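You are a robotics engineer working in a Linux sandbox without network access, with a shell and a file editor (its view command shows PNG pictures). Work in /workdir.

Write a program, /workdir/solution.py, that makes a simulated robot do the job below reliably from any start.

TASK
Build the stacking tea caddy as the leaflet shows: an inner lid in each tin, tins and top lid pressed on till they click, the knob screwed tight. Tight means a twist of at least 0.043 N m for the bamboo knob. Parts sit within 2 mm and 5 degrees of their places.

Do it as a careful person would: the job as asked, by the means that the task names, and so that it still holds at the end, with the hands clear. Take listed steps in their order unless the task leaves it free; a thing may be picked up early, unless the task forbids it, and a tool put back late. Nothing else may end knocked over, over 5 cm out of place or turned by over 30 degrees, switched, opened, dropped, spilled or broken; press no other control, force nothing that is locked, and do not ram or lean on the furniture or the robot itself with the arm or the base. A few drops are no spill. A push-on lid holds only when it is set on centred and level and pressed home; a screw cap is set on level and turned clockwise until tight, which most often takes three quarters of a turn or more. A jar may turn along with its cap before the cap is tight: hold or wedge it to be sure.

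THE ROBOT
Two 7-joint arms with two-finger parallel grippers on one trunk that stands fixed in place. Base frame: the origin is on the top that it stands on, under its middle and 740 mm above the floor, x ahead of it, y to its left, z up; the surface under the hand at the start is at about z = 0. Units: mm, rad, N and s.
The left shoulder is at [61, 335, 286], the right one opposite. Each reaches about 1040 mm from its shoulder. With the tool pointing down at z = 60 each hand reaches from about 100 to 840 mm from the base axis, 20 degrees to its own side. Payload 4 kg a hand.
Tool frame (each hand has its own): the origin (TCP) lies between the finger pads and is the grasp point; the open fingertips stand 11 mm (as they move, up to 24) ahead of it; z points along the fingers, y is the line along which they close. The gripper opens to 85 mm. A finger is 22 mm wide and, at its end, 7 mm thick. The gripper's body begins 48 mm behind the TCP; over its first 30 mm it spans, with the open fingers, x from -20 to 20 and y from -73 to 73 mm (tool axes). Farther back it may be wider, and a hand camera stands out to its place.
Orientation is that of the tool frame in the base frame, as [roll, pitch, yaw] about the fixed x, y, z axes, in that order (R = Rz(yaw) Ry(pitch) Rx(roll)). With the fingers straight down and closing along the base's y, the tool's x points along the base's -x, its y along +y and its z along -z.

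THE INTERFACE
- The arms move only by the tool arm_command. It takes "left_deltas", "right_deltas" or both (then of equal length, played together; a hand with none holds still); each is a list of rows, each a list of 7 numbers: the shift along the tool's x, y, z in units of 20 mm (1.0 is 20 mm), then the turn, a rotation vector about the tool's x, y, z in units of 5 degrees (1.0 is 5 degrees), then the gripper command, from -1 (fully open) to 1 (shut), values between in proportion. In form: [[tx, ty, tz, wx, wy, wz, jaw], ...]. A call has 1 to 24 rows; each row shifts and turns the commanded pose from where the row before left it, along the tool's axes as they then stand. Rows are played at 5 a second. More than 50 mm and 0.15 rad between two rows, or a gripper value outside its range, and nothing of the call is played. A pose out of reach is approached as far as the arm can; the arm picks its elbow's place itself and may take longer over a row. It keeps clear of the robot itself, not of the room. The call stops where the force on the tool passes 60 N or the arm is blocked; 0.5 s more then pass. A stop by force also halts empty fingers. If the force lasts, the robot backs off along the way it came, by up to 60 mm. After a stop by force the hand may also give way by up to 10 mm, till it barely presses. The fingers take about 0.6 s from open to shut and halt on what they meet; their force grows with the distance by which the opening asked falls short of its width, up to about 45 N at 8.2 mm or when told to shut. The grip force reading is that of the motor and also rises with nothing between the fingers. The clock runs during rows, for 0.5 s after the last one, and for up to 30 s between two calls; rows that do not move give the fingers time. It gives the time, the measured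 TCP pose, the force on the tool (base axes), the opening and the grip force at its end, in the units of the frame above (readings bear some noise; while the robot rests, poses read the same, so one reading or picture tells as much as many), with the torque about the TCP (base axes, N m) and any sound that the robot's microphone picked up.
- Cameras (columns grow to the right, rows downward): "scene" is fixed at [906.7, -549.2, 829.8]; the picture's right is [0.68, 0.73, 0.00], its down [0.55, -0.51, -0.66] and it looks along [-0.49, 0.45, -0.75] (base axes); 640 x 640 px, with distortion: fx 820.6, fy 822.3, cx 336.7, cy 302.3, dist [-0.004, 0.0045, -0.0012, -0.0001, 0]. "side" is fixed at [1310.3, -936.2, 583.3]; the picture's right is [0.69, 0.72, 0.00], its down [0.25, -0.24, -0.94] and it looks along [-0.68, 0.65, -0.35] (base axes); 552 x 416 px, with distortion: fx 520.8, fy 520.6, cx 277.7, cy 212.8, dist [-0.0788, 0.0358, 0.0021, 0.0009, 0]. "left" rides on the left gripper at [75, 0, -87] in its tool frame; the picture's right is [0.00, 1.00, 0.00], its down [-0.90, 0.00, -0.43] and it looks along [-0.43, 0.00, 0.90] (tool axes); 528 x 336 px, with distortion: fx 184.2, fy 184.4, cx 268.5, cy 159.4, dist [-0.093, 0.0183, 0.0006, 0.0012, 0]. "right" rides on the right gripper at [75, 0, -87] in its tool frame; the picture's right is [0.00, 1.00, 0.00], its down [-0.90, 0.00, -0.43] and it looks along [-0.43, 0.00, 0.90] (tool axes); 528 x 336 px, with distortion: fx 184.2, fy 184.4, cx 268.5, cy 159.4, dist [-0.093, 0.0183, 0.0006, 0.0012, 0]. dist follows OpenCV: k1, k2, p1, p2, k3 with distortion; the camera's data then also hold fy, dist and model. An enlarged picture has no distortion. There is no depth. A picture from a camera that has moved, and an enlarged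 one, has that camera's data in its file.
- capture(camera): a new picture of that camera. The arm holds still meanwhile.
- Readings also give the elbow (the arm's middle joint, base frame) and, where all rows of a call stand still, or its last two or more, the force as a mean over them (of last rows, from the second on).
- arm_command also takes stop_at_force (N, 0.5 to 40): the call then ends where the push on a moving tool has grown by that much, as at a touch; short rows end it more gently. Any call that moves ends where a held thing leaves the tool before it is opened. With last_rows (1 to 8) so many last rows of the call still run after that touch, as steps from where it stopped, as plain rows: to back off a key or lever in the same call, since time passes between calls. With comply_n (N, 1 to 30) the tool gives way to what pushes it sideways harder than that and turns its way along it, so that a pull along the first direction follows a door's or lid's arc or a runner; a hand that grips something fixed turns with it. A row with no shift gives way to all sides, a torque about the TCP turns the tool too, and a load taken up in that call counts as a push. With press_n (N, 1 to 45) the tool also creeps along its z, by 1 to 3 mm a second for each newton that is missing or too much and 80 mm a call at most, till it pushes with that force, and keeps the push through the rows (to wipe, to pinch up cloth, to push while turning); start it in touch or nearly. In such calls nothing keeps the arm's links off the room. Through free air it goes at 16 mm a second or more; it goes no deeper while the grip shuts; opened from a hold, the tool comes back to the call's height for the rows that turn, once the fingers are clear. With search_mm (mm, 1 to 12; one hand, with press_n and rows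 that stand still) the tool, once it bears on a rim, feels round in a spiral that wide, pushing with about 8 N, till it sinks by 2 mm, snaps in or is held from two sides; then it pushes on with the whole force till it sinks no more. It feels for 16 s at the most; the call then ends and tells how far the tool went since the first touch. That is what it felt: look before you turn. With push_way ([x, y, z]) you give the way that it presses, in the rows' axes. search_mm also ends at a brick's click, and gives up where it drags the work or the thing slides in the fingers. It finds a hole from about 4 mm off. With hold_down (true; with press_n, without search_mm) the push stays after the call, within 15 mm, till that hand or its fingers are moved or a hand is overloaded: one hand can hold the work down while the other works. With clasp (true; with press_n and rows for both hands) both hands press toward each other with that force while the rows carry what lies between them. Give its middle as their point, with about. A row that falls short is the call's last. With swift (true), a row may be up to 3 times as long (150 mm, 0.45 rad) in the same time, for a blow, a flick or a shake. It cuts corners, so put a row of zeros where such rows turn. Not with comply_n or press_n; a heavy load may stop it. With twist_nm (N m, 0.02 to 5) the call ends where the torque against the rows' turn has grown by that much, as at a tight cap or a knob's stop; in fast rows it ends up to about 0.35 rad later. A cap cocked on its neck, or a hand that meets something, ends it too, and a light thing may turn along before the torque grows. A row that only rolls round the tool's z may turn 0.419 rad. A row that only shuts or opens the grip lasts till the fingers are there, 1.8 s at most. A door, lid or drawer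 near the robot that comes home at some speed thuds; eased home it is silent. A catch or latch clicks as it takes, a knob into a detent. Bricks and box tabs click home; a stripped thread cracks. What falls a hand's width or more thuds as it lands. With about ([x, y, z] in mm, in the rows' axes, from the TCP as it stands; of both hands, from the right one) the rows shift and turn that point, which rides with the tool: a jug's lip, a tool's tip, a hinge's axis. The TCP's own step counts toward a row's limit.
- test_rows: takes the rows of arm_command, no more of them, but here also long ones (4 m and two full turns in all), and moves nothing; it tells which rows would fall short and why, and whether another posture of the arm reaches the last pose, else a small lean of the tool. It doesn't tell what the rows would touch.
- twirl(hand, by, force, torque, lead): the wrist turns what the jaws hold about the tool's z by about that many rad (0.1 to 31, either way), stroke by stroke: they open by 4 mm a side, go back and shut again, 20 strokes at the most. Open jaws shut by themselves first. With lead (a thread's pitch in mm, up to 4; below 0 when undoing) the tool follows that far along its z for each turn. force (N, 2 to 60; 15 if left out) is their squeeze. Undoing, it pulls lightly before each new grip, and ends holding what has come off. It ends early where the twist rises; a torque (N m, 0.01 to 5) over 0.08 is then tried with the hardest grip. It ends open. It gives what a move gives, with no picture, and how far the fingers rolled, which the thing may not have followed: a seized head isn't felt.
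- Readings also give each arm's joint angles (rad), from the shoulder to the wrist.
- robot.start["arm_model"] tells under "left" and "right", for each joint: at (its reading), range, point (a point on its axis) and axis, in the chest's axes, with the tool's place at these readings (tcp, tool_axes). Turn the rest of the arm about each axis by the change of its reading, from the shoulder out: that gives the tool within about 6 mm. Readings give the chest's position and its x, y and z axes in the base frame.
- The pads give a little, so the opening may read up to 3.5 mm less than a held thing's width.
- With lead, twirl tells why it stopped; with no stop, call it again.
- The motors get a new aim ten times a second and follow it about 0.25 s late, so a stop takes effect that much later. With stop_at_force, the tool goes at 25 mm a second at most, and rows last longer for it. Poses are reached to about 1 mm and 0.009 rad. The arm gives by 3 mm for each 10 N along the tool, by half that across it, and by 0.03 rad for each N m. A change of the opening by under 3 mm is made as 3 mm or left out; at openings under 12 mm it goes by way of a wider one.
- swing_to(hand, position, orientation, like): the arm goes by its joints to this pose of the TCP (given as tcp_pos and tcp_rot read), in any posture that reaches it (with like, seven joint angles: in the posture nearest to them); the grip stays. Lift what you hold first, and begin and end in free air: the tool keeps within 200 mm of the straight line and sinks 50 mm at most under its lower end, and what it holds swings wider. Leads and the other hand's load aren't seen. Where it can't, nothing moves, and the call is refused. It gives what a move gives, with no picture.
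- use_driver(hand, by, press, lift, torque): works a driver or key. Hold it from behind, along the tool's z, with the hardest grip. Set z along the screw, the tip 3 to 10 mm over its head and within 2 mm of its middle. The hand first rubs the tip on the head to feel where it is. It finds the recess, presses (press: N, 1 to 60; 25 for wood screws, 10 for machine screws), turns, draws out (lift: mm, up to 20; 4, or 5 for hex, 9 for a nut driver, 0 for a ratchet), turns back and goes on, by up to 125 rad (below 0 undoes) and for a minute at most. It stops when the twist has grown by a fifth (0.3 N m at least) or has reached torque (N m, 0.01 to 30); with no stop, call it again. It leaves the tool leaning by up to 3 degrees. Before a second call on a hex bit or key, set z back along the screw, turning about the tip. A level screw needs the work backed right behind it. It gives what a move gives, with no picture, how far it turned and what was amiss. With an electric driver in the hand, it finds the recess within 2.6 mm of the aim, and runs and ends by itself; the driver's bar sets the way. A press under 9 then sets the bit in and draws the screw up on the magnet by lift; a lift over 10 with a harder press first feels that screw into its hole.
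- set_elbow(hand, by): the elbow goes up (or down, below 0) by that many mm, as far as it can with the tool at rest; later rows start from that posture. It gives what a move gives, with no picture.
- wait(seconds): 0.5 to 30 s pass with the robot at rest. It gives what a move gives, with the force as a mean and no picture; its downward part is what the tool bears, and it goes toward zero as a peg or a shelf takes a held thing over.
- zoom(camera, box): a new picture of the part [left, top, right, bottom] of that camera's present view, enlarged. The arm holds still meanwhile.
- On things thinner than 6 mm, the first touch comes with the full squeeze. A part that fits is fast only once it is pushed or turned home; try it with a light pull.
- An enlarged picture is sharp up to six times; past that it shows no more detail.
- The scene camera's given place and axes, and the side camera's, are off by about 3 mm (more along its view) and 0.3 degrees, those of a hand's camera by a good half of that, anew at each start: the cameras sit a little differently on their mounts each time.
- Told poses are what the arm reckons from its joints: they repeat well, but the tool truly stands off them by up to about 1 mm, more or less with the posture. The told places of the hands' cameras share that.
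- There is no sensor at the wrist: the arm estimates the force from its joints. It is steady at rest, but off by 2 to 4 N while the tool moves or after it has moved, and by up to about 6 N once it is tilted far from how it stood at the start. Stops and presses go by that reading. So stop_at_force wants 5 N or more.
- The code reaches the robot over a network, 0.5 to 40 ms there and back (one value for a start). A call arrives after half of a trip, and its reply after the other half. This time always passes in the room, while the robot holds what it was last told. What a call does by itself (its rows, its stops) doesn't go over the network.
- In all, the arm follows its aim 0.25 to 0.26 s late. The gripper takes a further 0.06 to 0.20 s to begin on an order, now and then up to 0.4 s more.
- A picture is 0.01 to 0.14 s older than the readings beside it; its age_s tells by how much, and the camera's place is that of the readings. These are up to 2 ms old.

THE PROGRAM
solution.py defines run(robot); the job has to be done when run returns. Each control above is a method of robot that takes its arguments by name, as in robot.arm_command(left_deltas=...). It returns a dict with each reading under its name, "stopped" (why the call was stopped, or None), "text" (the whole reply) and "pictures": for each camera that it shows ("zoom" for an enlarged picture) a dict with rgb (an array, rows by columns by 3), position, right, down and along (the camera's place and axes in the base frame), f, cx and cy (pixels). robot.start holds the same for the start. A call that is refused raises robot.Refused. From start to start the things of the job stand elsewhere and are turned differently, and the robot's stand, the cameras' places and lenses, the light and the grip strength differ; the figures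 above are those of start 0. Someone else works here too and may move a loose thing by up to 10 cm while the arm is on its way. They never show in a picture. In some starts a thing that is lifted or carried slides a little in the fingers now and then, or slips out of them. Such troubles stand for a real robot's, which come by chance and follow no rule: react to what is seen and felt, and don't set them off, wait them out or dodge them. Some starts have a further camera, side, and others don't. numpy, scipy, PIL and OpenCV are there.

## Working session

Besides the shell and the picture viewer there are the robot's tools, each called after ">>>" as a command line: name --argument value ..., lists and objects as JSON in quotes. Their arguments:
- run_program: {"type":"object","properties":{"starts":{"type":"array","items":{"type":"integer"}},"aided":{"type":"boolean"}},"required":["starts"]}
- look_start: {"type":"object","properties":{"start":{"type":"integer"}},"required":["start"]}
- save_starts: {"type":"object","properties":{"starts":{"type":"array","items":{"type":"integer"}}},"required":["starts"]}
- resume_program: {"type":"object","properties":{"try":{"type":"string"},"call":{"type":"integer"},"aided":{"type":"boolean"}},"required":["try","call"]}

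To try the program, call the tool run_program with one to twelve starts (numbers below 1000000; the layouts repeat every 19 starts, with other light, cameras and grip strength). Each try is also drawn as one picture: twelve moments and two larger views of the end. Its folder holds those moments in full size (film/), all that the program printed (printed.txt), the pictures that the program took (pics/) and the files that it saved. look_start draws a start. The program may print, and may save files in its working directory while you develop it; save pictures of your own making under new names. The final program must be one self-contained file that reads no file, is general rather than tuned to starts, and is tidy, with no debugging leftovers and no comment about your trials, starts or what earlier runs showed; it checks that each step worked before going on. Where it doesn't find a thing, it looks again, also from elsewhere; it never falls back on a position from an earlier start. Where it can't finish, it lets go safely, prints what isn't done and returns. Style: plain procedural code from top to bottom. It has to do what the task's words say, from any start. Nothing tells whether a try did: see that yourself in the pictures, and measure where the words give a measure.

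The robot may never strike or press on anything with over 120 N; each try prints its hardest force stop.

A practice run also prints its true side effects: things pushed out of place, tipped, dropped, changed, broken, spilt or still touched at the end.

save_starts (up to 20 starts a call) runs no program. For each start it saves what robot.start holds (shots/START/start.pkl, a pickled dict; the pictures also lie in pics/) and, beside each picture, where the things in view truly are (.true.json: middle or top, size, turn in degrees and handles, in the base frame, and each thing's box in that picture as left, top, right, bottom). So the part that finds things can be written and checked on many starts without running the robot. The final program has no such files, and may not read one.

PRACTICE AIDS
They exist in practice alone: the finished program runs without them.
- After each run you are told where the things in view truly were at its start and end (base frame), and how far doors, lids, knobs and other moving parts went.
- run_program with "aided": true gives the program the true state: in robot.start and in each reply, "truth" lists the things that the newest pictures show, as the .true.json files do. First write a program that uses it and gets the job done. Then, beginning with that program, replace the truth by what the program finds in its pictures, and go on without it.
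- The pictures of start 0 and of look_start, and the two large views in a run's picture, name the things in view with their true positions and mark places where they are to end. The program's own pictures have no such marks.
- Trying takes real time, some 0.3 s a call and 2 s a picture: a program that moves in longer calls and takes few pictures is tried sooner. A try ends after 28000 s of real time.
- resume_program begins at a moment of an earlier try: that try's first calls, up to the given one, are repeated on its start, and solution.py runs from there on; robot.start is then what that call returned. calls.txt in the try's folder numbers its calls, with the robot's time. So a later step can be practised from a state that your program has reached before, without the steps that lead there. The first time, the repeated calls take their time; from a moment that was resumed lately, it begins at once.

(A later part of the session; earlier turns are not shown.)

```bash
cd /workdir; ls; wc -l dev/[a-e]_*.py dev/z_debug.py; cat mk.sh res.sh; cat dev/a_head.py dev/b_pics.py
```

```text
common.py
dev
dev_bak1
dev_bak2
dev_bak3
dev_bak4
mk.sh
pics
res.sh
runs
shots
solution.py
start0
   83 dev/a_head.py
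  206 dev/b_pics.py
  221 dev/c_motion.py
  166 dev/d_look.py
  460 dev/e_task.py
   99 dev/z_debug.py
 1235 total
#!/bin/bash
cd /workdir/dev; cat a_head.py b_pics.py c_motion.py d_look.py e_task.py > main.py
if [ "$1" = final ]; then cp main.py ../solution.py; else cat main.py z_debug.py $1 > ../solution.py; fi
python3 -m pyflakes main.py 2>/dev/null; python3 -c "import ast;ast.parse(open('/workdir/solution.py').read())"; wc -l ../solution.py
#!/bin/bash
# res.sh statefile extra.py : solution.py that resumes from a saved state
cd /workdir; ./mk.sh $2 >/dev/null
echo "_BLOB='$(base64 -w0 $1)'" >> solution.py
"""Builds the stacking tea caddy: three tins with inner lids, the top lid and the screwed-on knob.

Lengths are in mm, angles in rad. A hand's pose is (position, heading, tilt): the heading is the side that its
camera stands out to, and a tilt above 0 points the fingers that way. A part's pose is the middle of its
underside (origin) and its axes.
"""
from collections import namedtuple
from contextlib import suppress
from itertools import product

import cv2
import numpy as np
from scipy.spatial.transform import Rotation

# Turned shapes as (radius, height): the section, the rings that show as edges, those that show only from below,
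# and the upright walls. rests: the leans, in degrees, at which the shape can lie on the table.
SHAPES = {
    'foot': dict(section=[(0, 6), (50, 6), (50, 14.5), (42, 14.5), (42, 19.4), (39, 22.2), (26, 22.2), (26, 30.3),
                          (25, 31.2), (0, 31.2)],
                 rings=[(42, 19.4), (39, 22.2), (26, 22.2), (26, 30.3), (25, 31.2)],
                 below=[], walls=[], rests=[]),
    'tin': dict(section=[(0, 19), (26.4, 19), (26.4, 0), (28.4, 0), (28.4, 47.6), (25.8, 48), (25.8, 57), (24.6, 57),
                         (24.6, 21), (0, 21)],
                rings=[(28.5, 0), (28.5, 2.5), (28.1, 47.8), (26, 48), (25.8, 57), (24.6, 57)],
                below=[(26.8, 0), (26.4, 19)], walls=[(28.4, 0, 48), (25.8, 48, 57)], rests=[90, 180]),
    'inner': dict(section=[(0, 0), (24.4, 0), (24.4, 6), (25.6, 6), (25.6, 7.2), (23, 7.2), (23, 1.2), (6.5, 1.2),
                           (6.5, 15.4), (5.4, 16.4), (0, 16.4)],
                  rings=[(25.7, 7), (23, 7.2), (23, 1.2), (6.5, 1.5), (6.5, 15.4)],
                  below=[(23.3, 0)], walls=[(6.5, 1.2, 15.4)], rests=[154, 180]),
    'top': dict(section=[(0, 21), (26.6, 21), (26.6, 0), (28.6, 0), (28.6, 21), (26.6, 23), (3, 23), (3, 32), (2, 33),
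                         (0, 33)],
                rings=[(28.6, 0), (28.6, 2.5), (28.6, 21), (26.6, 23), (3, 23.2), (3, 32), (2, 33)],
                below=[(27, 0), (26.6, 21)], walls=[(28.6, 0, 21), (3, 23, 32)], rests=[90, 158]),
    'knob': dict(section=[(0, 0), (9, 0), (9, 7.5), (14, 11), (14, 22), (11, 25), (0, 25)],
                 rings=[(9, 0), (14, 11), (14, 22), (11, 25)],
                 below=[(3.3, 0), (9, 7.5)], walls=[(9, 0, 7.5), (14, 11, 22)], rests=[90, 180]),
}

# ring: a (radius, height) that has the colour; patch: least and largest area of that colour in view.
Part = namedtuple('Part', 'shape radius height colour ring patch')
PARTS = {
    'foot': Part('foot', 62, 31, 'bamboo', (33, 22.2), (1500, 9000)),
    'green tin': Part('tin', 28.5, 57, 'green', (28.4, 25), (200, 5000)),
    'red tin': Part('tin', 28.5, 57, 'red', (28.4, 25), (200, 5000)),
    'blue tin': Part('tin', 28.5, 57, 'blue', (28.4, 25), (200, 5000)),
    'top lid': Part('top', 28.5, 33, 'dark', (28.6, 14), (300, 5000)),
    'knob': Part('knob', 14, 25, 'bamboo', (12.5, 23.5), (200, 1300)),
    'inner lid': Part('inner', 26, 16.4, 'dark', (6.5, 10), (50, 900)),
}

# level: the height on the part at which the pads take it; depth: how far ahead of the TCP that point lies;
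# floor: the lowest that a fingertip may go; proud: how far above its place the part rests until it is pressed or
# screwed home; press: the opening and the height at which the fingertips press it home.
Grip = namedtuple('Grip', 'width opening level depth floor proud press')
GRIPS = {
    'tin': Grip(57, 73, 36, 6, 3, 2, (1, 21)),
    'inner': Grip(13, 25, 11, 19, 3.5, 0, None),
    'rim': Grip(51, 67, 4, 13, 2.5, 0, None),
    'top': Grip(57, 73, 12, 10, 2.5, 2, (36, 23)),
    'knob': Grip(28, 44, 16.5, 12, 2.5, 6.5, None),
}

# The leaflet's steps, each with the height of the part's underside in the finished caddy.
STEPS = [('green tin', 22), ('inner lid', 73), ('red tin', 70), ('inner lid', 121), ('blue tin', 118),
         ('inner lid', 169), ('top lid', 166), ('knob', 189)]

SIDE = {'left': 1, 'right': -1}
OTHER = {'left': 'right', 'right': 'left'}
UP = np.array([0, 0, 1.0])
USUAL_POSTURE = np.array([-0.76, 0, 0, 1.57, 0, 1.57, 0])
GOOD_MATCH, SURE_MATCH = 0.33, 0.42
HOME = 1.6  # how far above its height a part may be felt and still count as down in its seat
TIGHT = 0.07  # N m: the 0.043 that the knob needs, and a margin for the noise of the readings

Seen = namedtuple('Seen', 'match origin axes')
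job = {}
arms = {}


class Trouble(Exception):
    """A step did not go as planned."""


# ---------------------------------------------------------------- pictures

def project(view, points):
    """Pixels of points given in the base frame."""
    d = points - view['position']
    depth = np.maximum(d @ view['along'], 1.0)
    x, y = d @ view['right'] / depth, d @ view['down'] / depth
    if 'dist' in view:
        k1, k2, p1, p2, k3 = view['dist']
        r2 = x * x + y * y
        gain = 1 + r2 * (k1 + r2 * (k2 + r2 * k3))
        x, y = x * gain + 2 * p1 * x * y + p2 * (r2 + 2 * x * x), y * gain + p1 * (r2 + 2 * y * y) + 2 * p2 * x * y
    return np.stack([view['cx'] + view['f'] * x, view['cy'] + view.get('fy', view['f']) * y], -1)


def on_plane(view, pixel, z):
    """The point at height z that a pixel looks at."""
    lens = np.array([[view['f'], 0, view['cx']], [0, view.get('fy', view['f']), view['cy']], [0, 0, 1]])
    x, y = cv2.undistortPoints(np.array([[pixel]], float), lens, view.get('dist')).ravel()
    ray = view['along'] + x * view['right'] + y * view['down']
    return view['position'] + ray * (z - view['position'][2]) / min(ray[2], -1e-6)


def sample(image, pixels):
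    flat = np.float32(pixels).reshape(-1, pixels.shape[-2], 2)
    return cv2.remap(image, flat, None, cv2.INTER_LINEAR).reshape(pixels.shape[:-1] + image.shape[2:])


def circle(radius, height, angles):
    return np.c_[radius * np.cos(angles), radius * np.sin(angles), np.full(len(angles), float(height))]


def outline(shape, eye):
    """Edge points of a part that can be seen from the eye, and their tangents, all in the part's frame."""
    points, tangents = [], []
    for r, z in SHAPES[shape]['rings'] + (SHAPES[shape]['below'] if eye[2] < 0 else []):
        angles = np.linspace(0, 2 * np.pi, int(12 + 1.6 * r), endpoint=False)
        points.append(circle(r, z, angles))
        tangents.append(circle(1, 0, angles + np.pi / 2))
    for r, low, high in SHAPES[shape]['walls']:
        if np.hypot(*eye[:2]) > r + 0.3 * abs(eye[2]):
            angles = np.arctan2(eye[1], eye[0]) + np.array([-1, 1]) * np.arccos(r / np.hypot(*eye[:2]))
            for z in np.arange(low + 1, high, 3.0):
                points.append(circle(r, z, angles))
                tangents.append([UP, UP])
    points, tangents = np.vstack(points), np.vstack(tangents)
    solid = np.zeros((600, 600), np.uint8)
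    cv2.fillPoly(solid, [np.int32(np.array(SHAPES[shape]['section']) * 8 + [0, 8])], 1)
    solid = cv2.erode(solid, np.ones((5, 5), np.uint8))
    rays = (eye - points) / np.linalg.norm(eye - points, axis=1, keepdims=True)
    steps = points[:, None] + rays[:, None] * np.arange(0.5, 80, 0.5)[:, None]
    cells = np.clip([steps[..., 2] * 8 + 8, np.hypot(steps[..., 0], steps[..., 1]) * 8], 0, 599).astype(int)
    visible = ~solid[cells[0], cells[1]].any(1)
    return points[visible], tangents[visible]


def edge_field(view, blur):
    """Each pixel's edge as a vector: its length the strength (0 to 1), its angle twice the edge's."""
    blur = round(blur * 4) / 4
    if blur not in view['edges']:
        image = cv2.GaussianBlur(np.sqrt(view['rgb'].astype(np.float32) + 4), (0, 0), blur)
        gx, gy = (cv2.Sobel(image, -1, *way, scale=blur / 8) for way in ((1, 0), (0, 1)))
        field = np.dstack([(gy * gy - gx * gx).mean(2), -2 * (gx * gy).mean(2)])
        size = np.sqrt(np.linalg.norm(field, axis=2, keepdims=True)) + 1e-6
        view['edges'][blur] = field / size / (size + 0.25)
    return view['edges'][blur]


def freedom(shifts, turns=()):
    """Rows for fit: each the largest shift, or the largest turn as a rotation vector, to try either way."""
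    return np.array([[*shift, 0, 0, 0] for shift in shifts] + [[0, 0, 0, *turn] for turn in turns], float)


def fit(view, shape, origin, axes, moves, hidden=None):
    """Lay a part's outline on the picture's edges: a search over the moves, then least squares."""
    points, tangents = outline(shape, (view['position'] - origin) @ axes)
    if hidden:
        visible = ~hidden(origin + points @ axes.T)
        points, tangents = points[visible], tangents[visible]
    count = len(moves)

    def posed(amounts):
        change = np.atleast_2d(amounts) @ moves
        turned = Rotation.from_rotvec(change[:, 3:]).as_matrix() @ axes
        return origin + change[:, :3] + (axes - turned)[:, :, 2] * points[:, 2].mean(), turned

    def drawn(amounts):
        origins, turned = posed(amounts)
        world = origins[:, None] + points @ turned.transpose(0, 2, 1)
        pixels = project(view, world)
        way = project(view, world + 0.1 * tangents @ turned.transpose(0, 2, 1)) - pixels
        return pixels, np.arctan2(way[..., 1], way[..., 0])

    def strength(blur, pixels, angles):
        edges = sample(edge_field(view, blur), pixels)
        return edges[..., 0] * np.cos(2 * angles) + edges[..., 1] * np.sin(2 * angles)

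    scale = view['f'] / np.linalg.norm(origin - view['position'])
    travel = np.linalg.norm(drawn(np.eye(count))[0] - drawn(np.zeros(count))[0], axis=2).mean(1)
    coarse, fine = max(0.8, 0.8 * scale), max(0.7, 0.25 * scale)
    while np.prod(2 * (travel // coarse) + 1) > 4000:
        coarse *= 1.1
    grid = np.stack(np.meshgrid(*[np.arange(-n, n + 1) / max(n, 1) for n in travel // coarse]), -1).reshape(-1, count)
    results = []
    for amounts in grid[np.argsort(-strength(coarse, *drawn(grid)).mean(1))[:4]]:
        for window in np.repeat([coarse, 0.5 * coarse + 0.5 * fine, fine], 4) + 0.3:
            pixels, angles = drawn(amounts + np.vstack([np.zeros(count), 0.01 * np.eye(count)]))
            normals = np.c_[-np.sin(angles[0]), np.cos(angles[0])]
            offsets = np.linspace(-2.5, 2.5, 21)[:, None] * window
            across = np.maximum(strength(fine, pixels[0] + offsets[..., None] * normals, angles[0]), 0)
            across *= np.exp(-0.25 * (offsets / window) ** 2)
            slopes = ((pixels[1:] - pixels[0]) * normals).sum(2) / 0.01
            weighted = slopes * across.max(0)
            amounts = amounts + np.linalg.solve(weighted @ slopes.T + 2 * np.eye(count),
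                                                weighted @ offsets[across.argmax(0), 0] - 2 * amounts)
        origins, turned = posed(amounts)
        results.append(Seen(strength(fine, *drawn(amounts)).mean(), origins[0], turned[0]))
    return max(results, key=lambda seen: seen.match)


def table_colour(view):
    """The middle colour of the picture where it shows the table, against which other colours are judged."""
    spots = np.stack(np.meshgrid(np.arange(80, 900, 10.0), np.arange(-250, 250, 10.0), [0.0]), -1).reshape(-1, 3)
    pixels = project(view, spots)
    inside = ((pixels > 0) & (pixels < np.array(view['rgb'].shape[1::-1]) - 1)).all(1)
    inside &= (spots - view['position']) @ view['along'] > 0.5 * np.linalg.norm(spots - view['position'], axis=1)
    return np.median(sample(view['rgb'], pixels[inside]) if inside.sum() > 20 else view['rgb'].reshape(-1, 3), 0) + 1


def colour_mask(view, colour):
    """Where the picture has that colour. The tins' glossy walls look paler when seen steeply from above."""
    smooth = cv2.GaussianBlur(view['rgb'].astype(np.float32), (0, 0), 0.6)
    r, g, b = (smooth / view['grey'] + 0.03).transpose(2, 0, 1)
    pale = 0.45 if view['steep'] else 1
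    if colour == 'green':
        return (g > 1.35 ** pale * r) & (g > 1.2 ** pale * b)
    if colour == 'red':
        return (r > 1.65 ** pale * g) & (r > 1.65 ** pale * b)
    if colour == 'blue':
        return (b > 1.6 ** pale * r) & (b > 1.35 ** pale * g)
    if colour == 'bamboo':
        return (r > 1.3 * b) & (g > 1.13 * b) & (r > 1.06 * g) & (r < 1.55 * g) & (r > 0.45)
    if colour == 'dark':
        return np.maximum(np.maximum(r, g), b) < 0.62
    if colour == 'bright':
        return np.minimum(np.minimum(r, g), b) > 1.3
    return (g > 0.5) & (g < 1.3) & (abs(r - b) < 0.2 * g)


def colour_share(view, colour, points):
    return sample(np.float32(colour_mask(view, colour)), project(view, points)).mean()


def patches(view, name):
    """Places on the table where the picture has a patch of the part's colour and size. After a mishap, a lid may
    lie with its bright underside up."""
    part, places = PARTS[name], []
    kinds = [(part.colour, *part.patch)] + [('bright', 300, 5000)] * (job['mishap'] and 'lid' in name)
    for colour, least, largest in kinds:
        _, _, stats, centres = cv2.connectedComponentsWithStats(np.uint8(colour_mask(view, colour)))
        for area, centre in zip(stats[1:, cv2.CC_STAT_AREA], centres[1:]):
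            place = on_plane(view, centre, part.ring[1])
            ray = place - view['position']
            size = area * (ray @ view['along']) ** 3 / view['f'] ** 2 / np.linalg.norm(ray)
            if least < size < largest and 0 < place[0] < 1050 and abs(place[1]) < 520:
                places.append(place * [1, 1, 0])
    return places


def middle(name, seen):
    return seen.origin + seen.axes[:, 2] * PARTS[name].height / 2


def resting_height(shape, axes):
    """How high a part's origin is when it rests on the table with these axes."""
    return max(r * np.hypot(*axes[:2, 2]) - z * axes[2, 2] for r, z in SHAPES[shape]['section'])


def colours_agree(view, name, seen):
    """Whether the part has its colour where it should show, and the table lies around it."""
    part = PARTS[name]
    eye = (view['position'] - seen.origin) @ seen.axes
    ring = seen.origin + circle(*part.ring, np.arctan2(eye[1], eye[0]) + np.linspace(-0.9, 0.9, 15)) @ seen.axes.T
    around = middle(name, seen) * [1, 1, 0] + circle(part.radius * 1.3 + 9, 0, np.arange(0, 2 * np.pi, 0.15))
    wall_hidden = np.hypot(*eye[:2]) < part.radius + 0.25 * abs(eye[2])
    hidden = {'tin': wall_hidden, 'top': wall_hidden and eye[2] < 0, 'inner': eye[2] < 0}.get(part.shape)
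    return (hidden or colour_share(view, part.colour, ring) > 0.4) and colour_share(view, 'table', around) > 0.3


def recognise(view, name, place, span):
    """The part as it stands or lies within span of a place on the table; after a mishap it may be upturned too."""
    part = PARTS[name]
    best = Seen(0, place, np.eye(3))
    for lean in [0] + SHAPES[part.shape]['rests']:
        if lean and not job['mishap'] and (lean > 90 or best.match > 0.45):
            break
        moves = freedom(span * np.eye(3)[:2], [0.27 * UP] if lean % 180 else [])
        for yaw in range(0, 360, 30) if lean % 180 else [0]:
            axes = Rotation.from_euler('ZY', [yaw, lean], degrees=True).as_matrix()
            origin = np.r_[place[:2] - axes[:2, 2] * part.height / 2, resting_height(part.shape, axes) if lean else 0]
            seen = fit(view, part.shape, origin, axes, moves)
            if seen.match > best.match + 0.03 * (best.axes[2, 2] == 1) and colours_agree(view, name, seen):
                best = seen
    return best
```

```bash
cd /workdir; cat dev/c_motion.py dev/z_debug.py
```

```text
# ---------------------------------------------------------------- moving

def call(control, **arguments):
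    """Use one of the robot's controls, keep its readings, and count the joints that click shut or pop open."""
    try:
        reply = getattr(job['robot'], control)(**arguments)
    except job['robot'].Refused as refusal:
        raise Trouble(f'{control} was refused: {refusal}')
    if 'clock' in reply:
        job['now'] = reply
    for line in reply['text'].splitlines():
        if line.startswith('heard'):
            job['clicks'] += line.count('snap') - line.count('pop')
    return reply


def wrap(angle):
    return (angle + np.pi) % (2 * np.pi) - np.pi


def frame(heading, tilt):
    return Rotation.from_euler('ZY', [heading, -tilt]).as_matrix() @ np.diag([1.0, -1, -1])


def tool(hand):
    """The measured position and axes of the tool."""
    now = job['now']
    return np.array(now[hand + '_tcp_pos'], float), Rotation.from_euler('xyz', now[hand + '_tcp_rot']).as_matrix()


def force(hand):
    now = job['now']
    return np.array(now.get(hand + '_mean force', now[hand + '_force']), float)


def width(hand):
    return job['now'][hand + '_gripper_width']


def fingertip(opening):
    """How far the fingertips stand ahead of the TCP."""
    return 24 - 13 * (opening / 85) ** 2.6


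def shoulder(hand):
    return np.array([60, 330.0 * SIDE[hand], 286])


def outward(hand, point):
    """The heading away from the shoulder, at which the wrist is in the middle of its range."""
    return np.arctan2(point[1] - shoulder(hand)[1], point[0] - shoulder(hand)[0])


def joints(hand):
    return np.array(job['now'][hand + '_joint angles'])


def adopt_pose(hand):
    """Take the measured pose as the commanded one. The wrist's last joint tells how far the heading is wound up."""
    position, axes = tool(hand)
    wound = outward(hand, position) - SIDE[hand] * joints(hand)[6] * (joints(hand)[5] > 0)
    heading = wound + wrap(np.arctan2(axes[0, 1], -axes[1, 1]) - wound)
    arms[hand].update(position=position, axes=axes, heading=heading, tilt=np.arctan2(axes[2, 0], -axes[2, 2]))


def reaches(hand, position, heading, tilt):
    """Whether the arm gets there with its elbow up and room to spare in its elbow and wrist."""
    fingers = frame(heading, tilt)[:, 2]
    wrist = position - 309 * fingers
    span = wrist - shoulder(hand)
    distance, bearing = np.linalg.norm(span), outward(hand, wrist)
    if not 265 < distance < 718 or abs(heading - bearing) > 2.4:
        return False
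    pitch = np.arcsin(span[2] / distance) - np.arccos((314 ** 2 + distance ** 2 - 421 ** 2) / (2 * 314 * distance))
    return circle(np.cos(pitch), np.sin(pitch), [bearing])[0] @ fingers > np.cos(1.9)


def play(hand, rows, **options):
    """Play the rows. Gives 'touched', 'done', or 'cut' if the call ended as open fingers came off something."""
    for first in range(0, len(rows), 24):
        reply = call('arm_command', **{hand + '_deltas': rows[first:first + 24]}, **options)
        if reply['stopped'] and 'as much as was asked' in reply['text']:
            return 'touched'
        if reply['stopped'] or 'out of reach' in reply['text']:
            adopt_pose(hand)
            if arms[hand]['opening'] > 0 and 'left the tool' in reply['text']:
                return 'cut'
            raise Trouble(reply['stopped'] or 'a pose was out of reach')
    return 'done'


def grip_row(hand):
    return [0, 0, 0, 0, 0, 0, 1 - 2 * arms[hand]['opening'] / 85]


def grip(hand, opening):
    arms[hand]['opening'] = opening
    play(hand, [grip_row(hand)])


def follow(hand, poses, step=35, turn=0.13, loaded=False, **options):
    """Go through the poses and come to rest; True if a touch stopped it. Unless the hand is loaded, its offset
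    at rest is averaged into the commanded pose, so that later moves make up for it."""
    arm, rows = arms[hand], []
    start, start_axes = arm['position'], arm['axes']
    for position, heading, tilt in poses:
        shift, swing = position - arm['position'], np.array([heading - arm['heading'], tilt - arm['tilt']])
        count = int(max(1, np.ceil(np.linalg.norm(shift) / step), np.ceil(np.linalg.norm(swing) / turn)))
        for left in range(count - 1, -1, -1):
            axes = frame(*([heading, tilt] - swing * left / count))
            rotation = np.degrees(Rotation.from_matrix(arm['axes'].T @ axes).as_rotvec())
            rows.append([*map(float, np.r_[shift / count @ arm['axes'] / 20, rotation / 5]), grip_row(hand)[6]])
            arm['axes'] = axes
        arm.update(position=np.array(position, float), heading=heading, tilt=tilt)
    outcome = play(hand, rows + [grip_row(hand)] * (0 if options else 2), **options)
    position, axes = tool(hand)
    if outcome == 'cut':
        return follow(hand, poses, step, turn, loaded, **options)
    if outcome == 'touched' and len(poses) > 1:
        adopt_pose(hand)
    elif outcome == 'touched':
        way = (arm['position'] - start) / np.linalg.norm(arm['position'] - start)
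        arm['position'] = start + way * ((position - start) @ way)
    elif not loaded and not options:
        arm['position'] = arm['position'] + 0.6 * (position - arm['position'])
        if Rotation.from_matrix(start_axes.T @ arm['axes']).magnitude() > 0.05:
            arm['axes'] = Rotation.from_matrix([axes, arm['axes']]).mean([0.3, 0.7]).as_matrix()
    return outcome == 'touched'


def move(hand, position, **options):
    return follow(hand, [(position, arms[hand]['heading'], arms[hand]['tilt'])], **options)


def carrying(point, goal, heading, tilt):
    """The pose of the hand that brings a point of the tool's frame to the goal."""
    return goal - frame(heading, tilt) @ point, heading, tilt


def feel(hand, position, step=3):
    """Go straight to the position unless something is touched first; True if it was."""
    return move(hand, position, step=step, stop_at_force=7)


def settle(hand, position):
    """Come down to the position in steps. The arm ignores a small correction unless it is part of a longer move."""
    for rise in (9, 4.5, 0):
        move(hand, position + rise * UP)


def gate(hand):
    """The pose high beside the caddy by which the hand comes to the work and leaves it."""
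    position = np.r_[0.5 * (job['axis'][hand][:2] + [380, 150 * SIDE[hand]]), 335]
    return position, outward(hand, position), 0


def travel(hand, position, heading, tilt, hanging=20):
    """Go to a pose low over the loose parts and high over the caddy. The load hangs that far below the TCP."""
    arm = arms[hand]
    if arm['parked']:
        park(OTHER[hand])
        arm['parked'] = False
        follow(hand, [gate(hand)])
    start = np.r_[arm['position'], arm['heading'], arm['tilt']]
    end = np.r_[position, heading, tilt]
    poses = []
    for share in np.linspace(0, 1, int(np.linalg.norm(end[:2] - start[:2]) / 30) + 2):
        pose = start + share * (end - start)
        beyond = max(0, np.linalg.norm(pose[:2] - job['axis'][hand][:2]) - 170)
        lowest = max(80, job['height'] + 35 - 1.5 * beyond) + hanging
        point = np.r_[pose[:2], max(pose[2], lowest)]
        tilts = pose[4] + np.radians(sorted(range(-50, 51, 5), key=abs))
        poses.append((point, pose[3], next((way for way in tilts if reaches(hand, point, pose[3], way)), pose[4])))
    follow(hand, poses + [(position, heading, tilt)])


def park(hand):
    """Take the hand up and out to its own side, clear of the work, and bring its arm back to the usual posture."""
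    arm = arms[hand]
    if arm['parked']:
        return
    if arm['position'][2] < 330 and job['axis']:
        travel(hand, *gate(hand))
    position = np.array([290, 550.0 * SIDE[hand], 390])
    heading = outward(hand, position)
    follow(hand, [(np.r_[arm['position'][:2], max(arm['position'][2], 335)], arm['heading'], arm['tilt']),
                  (position, heading, 0)])
    arm['parked'] = True
    for rise in (0, 50, 100):
        if np.abs(joints(hand) - USUAL_POSTURE).max() > 0.4:
            with suppress(Trouble):
                call('swing_to', hand=hand, position=(position + rise * UP).tolist(), like=USUAL_POSTURE.tolist(),
                     orientation=Rotation.from_matrix(frame(heading, 0)).as_euler('xyz').tolist())
                adopt_pose(hand)
                break


def touch_top(hand, opening, level):
    """Lower the fingertips onto the caddy. Gives how far above the level they meet it."""
    grip(hand, opening)
    touch = job['axis'][hand] + UP * (level + fingertip(opening))
    settle(hand, touch + 12 * UP)
    arms[hand]['idle force'] = force(hand)
    feel(hand, touch - 4 * UP)
    return tool(hand)[0][2] - touch[2]


def press(hand, clicks):
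    """Push down, giving way sideways, until that many joints are shut or the push reaches 50 N; then lift off."""
    arm = arms[hand]
    start = arm['position']
    down = -circle(0.25, 1, [outward(hand, start)])[0]
    for _ in range(18):
        load = force(hand) - arm['idle force']
        if job['clicks'] >= clicks or load[2] > 50:
            break
        move(hand, arm['position'] + 2.4 * down + np.clip(0.3 * load, -1, 1) * [1, 1, 0], loaded=True)
    move(hand, start + 3 * UP, step=4, loaded=True)
    move(hand, start + 45 * UP)




import time as _time, pickle as _pickle
np.set_printoptions(precision=1, suppress=True, linewidth=200)
_T = {'truth': []}
import builtins as _b
def _log(*a):
    with open('log.txt', 'a') as f: _b.print('[%d %.0f]' % (_T.get('n', 0), job['now']['clock']), *a, file=f)
def print(*a):
    _log('PRINT', *a); _b.print('[%d]' % _T.get('n', 0), *[x.replace('; the commanded pose is now the measured one', '') if isinstance(x, str) else x for x in a])
def _nm(n): return 'foot' if 'foot' in n else 'knob' if 'knob' in n else n.replace('stacking ', '')
def _true(name, c):
    L = [t for t in _T['truth'] if _nm(t['name']) == name]
    if not L: return ''
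    t = min(L, key=lambda t: np.linalg.norm(c - t['centre']))
    return 'err %s tilt %s' % (c - t['centre'], t['tilt'])
_call = call
def call(control, **a):
    if control == 'swing_to': _log('  swing', a['hand'], job['now'][a['hand'] + '_joint angles'])
    r = _call(control, **a); _T['n'] = _T.get('n', 0) + 1
    if control == 'capture': _log('capture', a['camera'])
    if 'truth' in r and control in ('zoom', 'capture'): _T['truth'] = r['truth']
    if 'truth' in r and control in ('zoom', 'capture'):
        odd = [(t['name'], int(t['centre'][2]), t['tilt']) for t in r['truth'] if t['tilt'] > 1 and t['name'] != 'leaflet']
        lids = sum(t['name'] == 'inner lid' for t in r['truth'])
        if odd != _T.get('odd', []): _log('  ODD', odd)
        _T['odd'] = odd; _T['lids'] = lids
    for l in r['text'].splitlines():
        if l.startswith('heard') and l != 'heard: snap': print(l)
        if l.startswith('heard') or 'out of reach' in l or (l.startswith('stopped') and 'as much as' not in l): _log('  !!', l[:170])
    return r
def _ang(s): return round(float(np.degrees(np.arccos(np.clip(s.axes[2, 2], -1, 1)))), 1)
_recognise = recognise
def recognise(view, name, place, span):
    s = _recognise(view, name, place, span)
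    if 'dist' not in view: _log('  see', name, 'm %.2f' % s.match, middle(name, s), 'tilt', _ang(s), _true(name, middle(name, s)))
    return s
_las = look_at_stack
def look_at_stack(hand, name, base, turn=0):
    s = _las(hand, name, base, turn)
    _log('  stack', hand, name, 'm %.2f' % s.match, axis_point(name, s) - UP * (PARTS[name].height * .75 + base), 'tilt', _ang(s), _true(name, middle(name, s)), 'J', joints(hand)[[2, 4, 5]])
    return s
_lih = look_in_hand
def look_in_hand(hand, name, held):
    s = _lih(hand, name, held); p, R = tool(hand)
    _log('  held', name, 'm %.2f' % s.match, 'moved', s.origin - held.origin, 'pitch', round(float(np.degrees(s.axes[0, 2] - held.axes[0, 2])), 1), 'w', width(hand), _true(name, p + R @ middle(name, s)))
    return s
_cg = choose_grasp
def choose_grasp(name, seen, base, hands):
    h, p, r = _cg(name, seen, base, hands)
    f = lambda p: '%s turn %.0f tilt %.0f' % (p[0], np.degrees(p[1] - outward(h, p[0])), np.degrees(p[2])) if p else ''
    if len(hands) == 1: _log('GRASP', name, h, f(p), 'REST ' + f(r) if r else '')
    return h, p, r
_feel = feel
def feel(hand, position, step=3):
    t = _feel(hand, position, step)
    if t or step == 3: _log('  feel', t, tool(hand)[0] - position, 'F', force(hand))
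    return t
_press = press
def press(hand, clicks):
    n = _T['n']; t = _press(hand, clicks); _log('  press steps', _T['n'] - n - 2, 'clicks', job['clicks'], 'z', tool(hand)[0][2], 'w', width(hand)); return t
_cal = calibrate
def calibrate(hand):
    _cal(hand); _log('CAL', hand, job['axis'][hand], arms[hand]['mount error'])
_grip = grip
def grip(hand, opening):
    tw = lambda: (job['now'][hand + '_wrist_torque'][2] - job['now'][OTHER[hand] + '_wrist_torque'][2]) / 2
    b = tw(); _grip(hand, opening)
    if opening == 37: _T.setdefault('tw', []).append(int(round(100 * (b - tw()))))
def _save(tag):
    j = {k: v for k, v in job.items() if k not in ('robot', 'now')}
    j['cameras'] = {c: dict(v, rgb=np.zeros(v['rgb'].shape, np.uint8), edges={}) for c, v in job['cameras'].items()}
    j['loose'] = [(n, tuple(s)) for n, s in job['loose']]
    import zlib
    open('state_%d_%s.bin' % (_T['n'], tag.replace(' ', '_')), 'wb').write(zlib.compress(_pickle.dumps((j, arms, {k: v for k, v in job['now'].items() if k != 'pictures'}, _T['n']))))
def _load(robot, blob):
    import zlib, base64
    j, a, now, _T['n'] = _pickle.loads(zlib.decompress(base64.b64decode(blob)))
    j['loose'] = [(n, Seen(*s)) for n, s in j['loose']]
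    job['mishap'] = False; job.update(j, robot=robot, now=now); arms.update(a)
_ap = add_part
def add_part(name, base, clicks):
    _save(name + str(base)); return _ap(name, base, clicks)
_sk = screw_knob
def screw_knob(*a):
    _save('screw'); return _sk(*a)
_run = run
def run(robot):
    t = _time.process_time()
    try: _run(robot)
    finally:
        _log('END twists', len(_T.get('tw', [])), *_T.get('tw', []), 'clicks', job['clicks'], 'cpu %.0f' % (_time.process_time() - t))
        print('strokes', len(_T.get('tw', [])), *_T.get('tw', [])[-10:], 'odd', _T.get('odd'), _T.get('lids'))
_tt = touch_top
def touch_top(hand, opening, level):
    r = _tt(hand, opening, level); _log('  TOUCH', opening, level, 'proud %.1f' % r); return r
_lef = lower_edge_first
def lower_edge_first(hand, held, seat):
    r = _lef(hand, held, seat); _log('  EDGE', r, 'short %.1f' % (tool(hand)[0][2] - upright_pose(held, seat, arms[hand]['heading'])[0][2]), 'F', force(hand), bool(job['now']['stopped'])); return r
```

```bash
cd /workdir; cat dev/d_look.py
```

```text
# ---------------------------------------------------------------- looking

def as_view(picture, camera):
    """A picture with its camera's data as arrays, and a hand camera's place put right by its calibration."""
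    view = {key: np.array(value, float) if isinstance(value, list) else value for key, value in picture.items()}
    if camera in arms:
        view['position'] = view['position'] + tool(camera)[1] @ arms[camera]['mount error']
    return dict(view, edges={}, grey=job['grey'].get(camera), steep=camera in arms)


def capture(camera):
    view = as_view(call('capture', camera=camera)['pictures'][camera], camera)
    view['grey'] = job['grey'][camera] = table_colour(view)
    return view


def zoom(camera, centre, radius):
    """An enlarged picture of what lies within the radius of a point."""
    wide = dict(job['cameras'][camera])
    if camera in arms:
        position, axes = tool(camera)
        wide.update({key: axes @ wide[key] for key in ('right', 'down', 'along')})
        wide['position'] = position + axes @ wide['position']
    size = np.array(wide['rgb'].shape[1::-1])
    half = max(16, radius * wide['f'] / np.linalg.norm(centre - wide['position']))
    pixel = np.clip(project(wide, centre), 8, size - 8)
    box = [*np.maximum(pixel - half, 0), *np.minimum(pixel + half, size)]
    return as_view(call('zoom', camera=camera, box=[int(edge) for edge in box])['pictures']['zoom'], camera)


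def spot(camera, wide, name, count, near=None):
    """Add up to count more of that part to the loose parts: guessed in a wide picture, confirmed in a zoom."""
    guesses = [recognise(wide, name, place, PARTS[name].radius + 6) for place in patches(wide, name)
               if near is None or np.linalg.norm(place[:2] - near[:2]) < 160]
    for guess in sorted(guesses, key=lambda seen: -seen.match)[:count + 3]:
        centre = middle(name, guess)
        taken = any(np.linalg.norm(centre - middle(*loose)) < 32 for loose in job['loose'])
        if count and guess.match > 0.15 and not taken:
            seen = recognise(zoom(camera, centre, PARTS[name].radius * 1.3 + 22), name, centre, 8)
            if seen.match > GOOD_MATCH:
                job['loose'].append((name, seen))
                count -= 1


def known(name):
    return [seen for other, seen in job['loose'] if other == name]


def forget(seen):
    job['loose'] = [loose for loose in job['loose'] if loose[1] is not seen]


def survey(wanted):
    """Look for the parts still to be put on until the wanted ones are known: with the fixed cameras, then with
    the hands from above."""
    lookouts = [(camera, None) for camera in job['cameras'] if camera not in arms]
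    lookouts += [(hand, x) for x in (450, 250, 620) for hand in SIDE]
    for camera, x in lookouts:
        if all(len(known(name)) >= wanted.count(name) for name in wanted):
            break
        for hand in SIDE:
            park(hand)
        if x:
            arms[camera].update(parked=False, opening=85)
            follow(camera, [(np.array([x, 260.0 * SIDE[camera], 350]), SIDE[camera] * np.pi / 2, -0.3)])
        wide = capture(camera)
        for name in PARTS:
            if len(known(name)) < job['to fetch'].count(name):
                spot(camera, wide, name, job['to fetch'].count(name) - len(known(name)))


def find(name):
    survey([name])
    if not known(name):
        raise Trouble(f'the {name} is nowhere to be seen')
    return known(name)[0]


def look_at_stack(hand, name, base, turn=0):
    """Hover over the caddy and measure the part on top, which should have its underside at that height."""
    part = PARTS[name]
    origin = np.r_[job['axis'][hand][:2], base]
    position = np.r_[origin[:2], max(job['height'], base + part.height) + 55]
    travel(hand, position, outward(hand, origin) + turn, 0)
    if arms[hand]['opening'] < 70:
        grip(hand, 73)
    centre = origin + UP * part.height * 0.7
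    view = zoom(hand, centre, part.radius * 0.9 + 20)
    ray = (centre - view['position']) / np.linalg.norm(centre - view['position'])
    flat = np.eye(3)[:2]
    seen = fit(view, part.shape, origin, np.eye(3), freedom([*5 * flat, 6 * ray]))
    seen = fit(view, part.shape, seen.origin, seen.axes, freedom([*2 * flat, 3 * ray], 0.1 * flat))
    if part.shape == 'inner':
        cocked = fit(view, part.shape, origin + 2 * UP, np.eye(3), freedom([*2.5 * flat, 3 * ray], 0.35 * flat))
        if cocked.match > seen.match + 0.03:
            return cocked
    return seen


def depth_error(hand, point, axis, excess):
    """A picture tells distance least well: the shift along the camera's ray that explains an excess along an axis."""
    position, axes = tool(hand)
    ray = point - position - axes @ job['cameras'][hand]['position']
    return ray * excess / (ray @ axis)


def axis_point(name, seen):
    """The point of a part's axis near its top, which the pictures fix best."""
    return seen.origin + seen.axes[:, 2] * PARTS[name].height * 0.75


def calibrate(hand):
    """Look at the foot from three sides: that tells where it is and how the camera sits on this hand."""
    place = job['axis'][hand]
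    travel(hand, np.r_[place[:2], 170], outward(hand, place), 0)
    wide = capture(hand)
    nearby = [recognise(wide, 'foot', patch, 25) for patch in patches(wide, 'foot')]
    best = max(nearby, key=lambda seen: seen.match, default=None)
    if best is None or best.match < 0.25:
        raise Trouble('the foot is not where it was seen')
    job['axis'][hand] = best.origin
    equations, places = [], []
    for turn in (-1.5, 1.5, 0):
        seen = look_at_stack(hand, 'foot', 0, turn)
        if seen.match < GOOD_MATCH:
            raise Trouble('the foot does not show clearly')
        equations.append(np.c_[np.eye(3)[:, :2], -tool(hand)[1]])
        places.append(axis_point('foot', seen) - UP * PARTS['foot'].height * 0.75)
    solution = np.linalg.lstsq(np.vstack(equations), np.concatenate(places), rcond=None)[0]
    job['axis'][hand] = np.r_[solution[:2], 0]
    arms[hand]['mount error'] = arms[hand]['mount error'] + solution[2:]


def relative(seen, position, axes):
    """A part's pose in the frame of a tool that stands at this position with these axes."""
    return Seen(seen.match, (seen.origin - position) @ axes, axes.T @ seen.axes)


def look_in_hand(hand, name, held):
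    """Measure how the part lies in the fingers. Like held, the answer is in the tool's frame."""
    part = PARTS[name]
    position, axes = tool(hand)
    if abs(width(hand) - GRIPS[part.shape].width) > 4:
        raise Trouble(f'the {name} is not in the fingers')
    origin, turned = position + axes @ held.origin, axes @ held.axes
    view = zoom(hand, origin + turned[:, 2] * part.height * 0.6, part.radius + part.height * 0.3 + 12)

    def behind_fingers(points):
        eye = (view['position'] - position) @ axes
        rays = (points - view['position']) @ axes
        shares = np.minimum((np.array([[11], [0], [-11]]) - eye[0]) / rays[:, 0], 1)
        crossings = eye + shares[..., None] * rays
        inside = (crossings[..., 0] < 11.5) & (crossings[..., 2] < fingertip(width(hand)) + 1)
        return (inside & (abs(crossings[..., 1]) > width(hand) / 2 - 1)).any(0)

    fits = [fit(view, part.shape, origin, turned, freedom((axes * spans).T, [axes[:, 1] * pitch]), behind_fingers)
            for spans, pitch in (([2.5, 1.5, 2.5], 0.05), ([7, 1.5, 9], 0.3))]
    seen = fits[1] if fits[1].match > fits[0].match + 0.03 else fits[0]
    if seen.match < 0.2:
        raise Trouble(f'the {name} does not show in the fingers')
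    slide = (seen.origin - origin) @ axes[:, 2]
    if abs(slide) < 3.5:
        seen = seen._replace(origin=seen.origin - depth_error(hand, axis_point(name, seen), axes[:, 2], slide))
    return relative(seen, position, axes)
```

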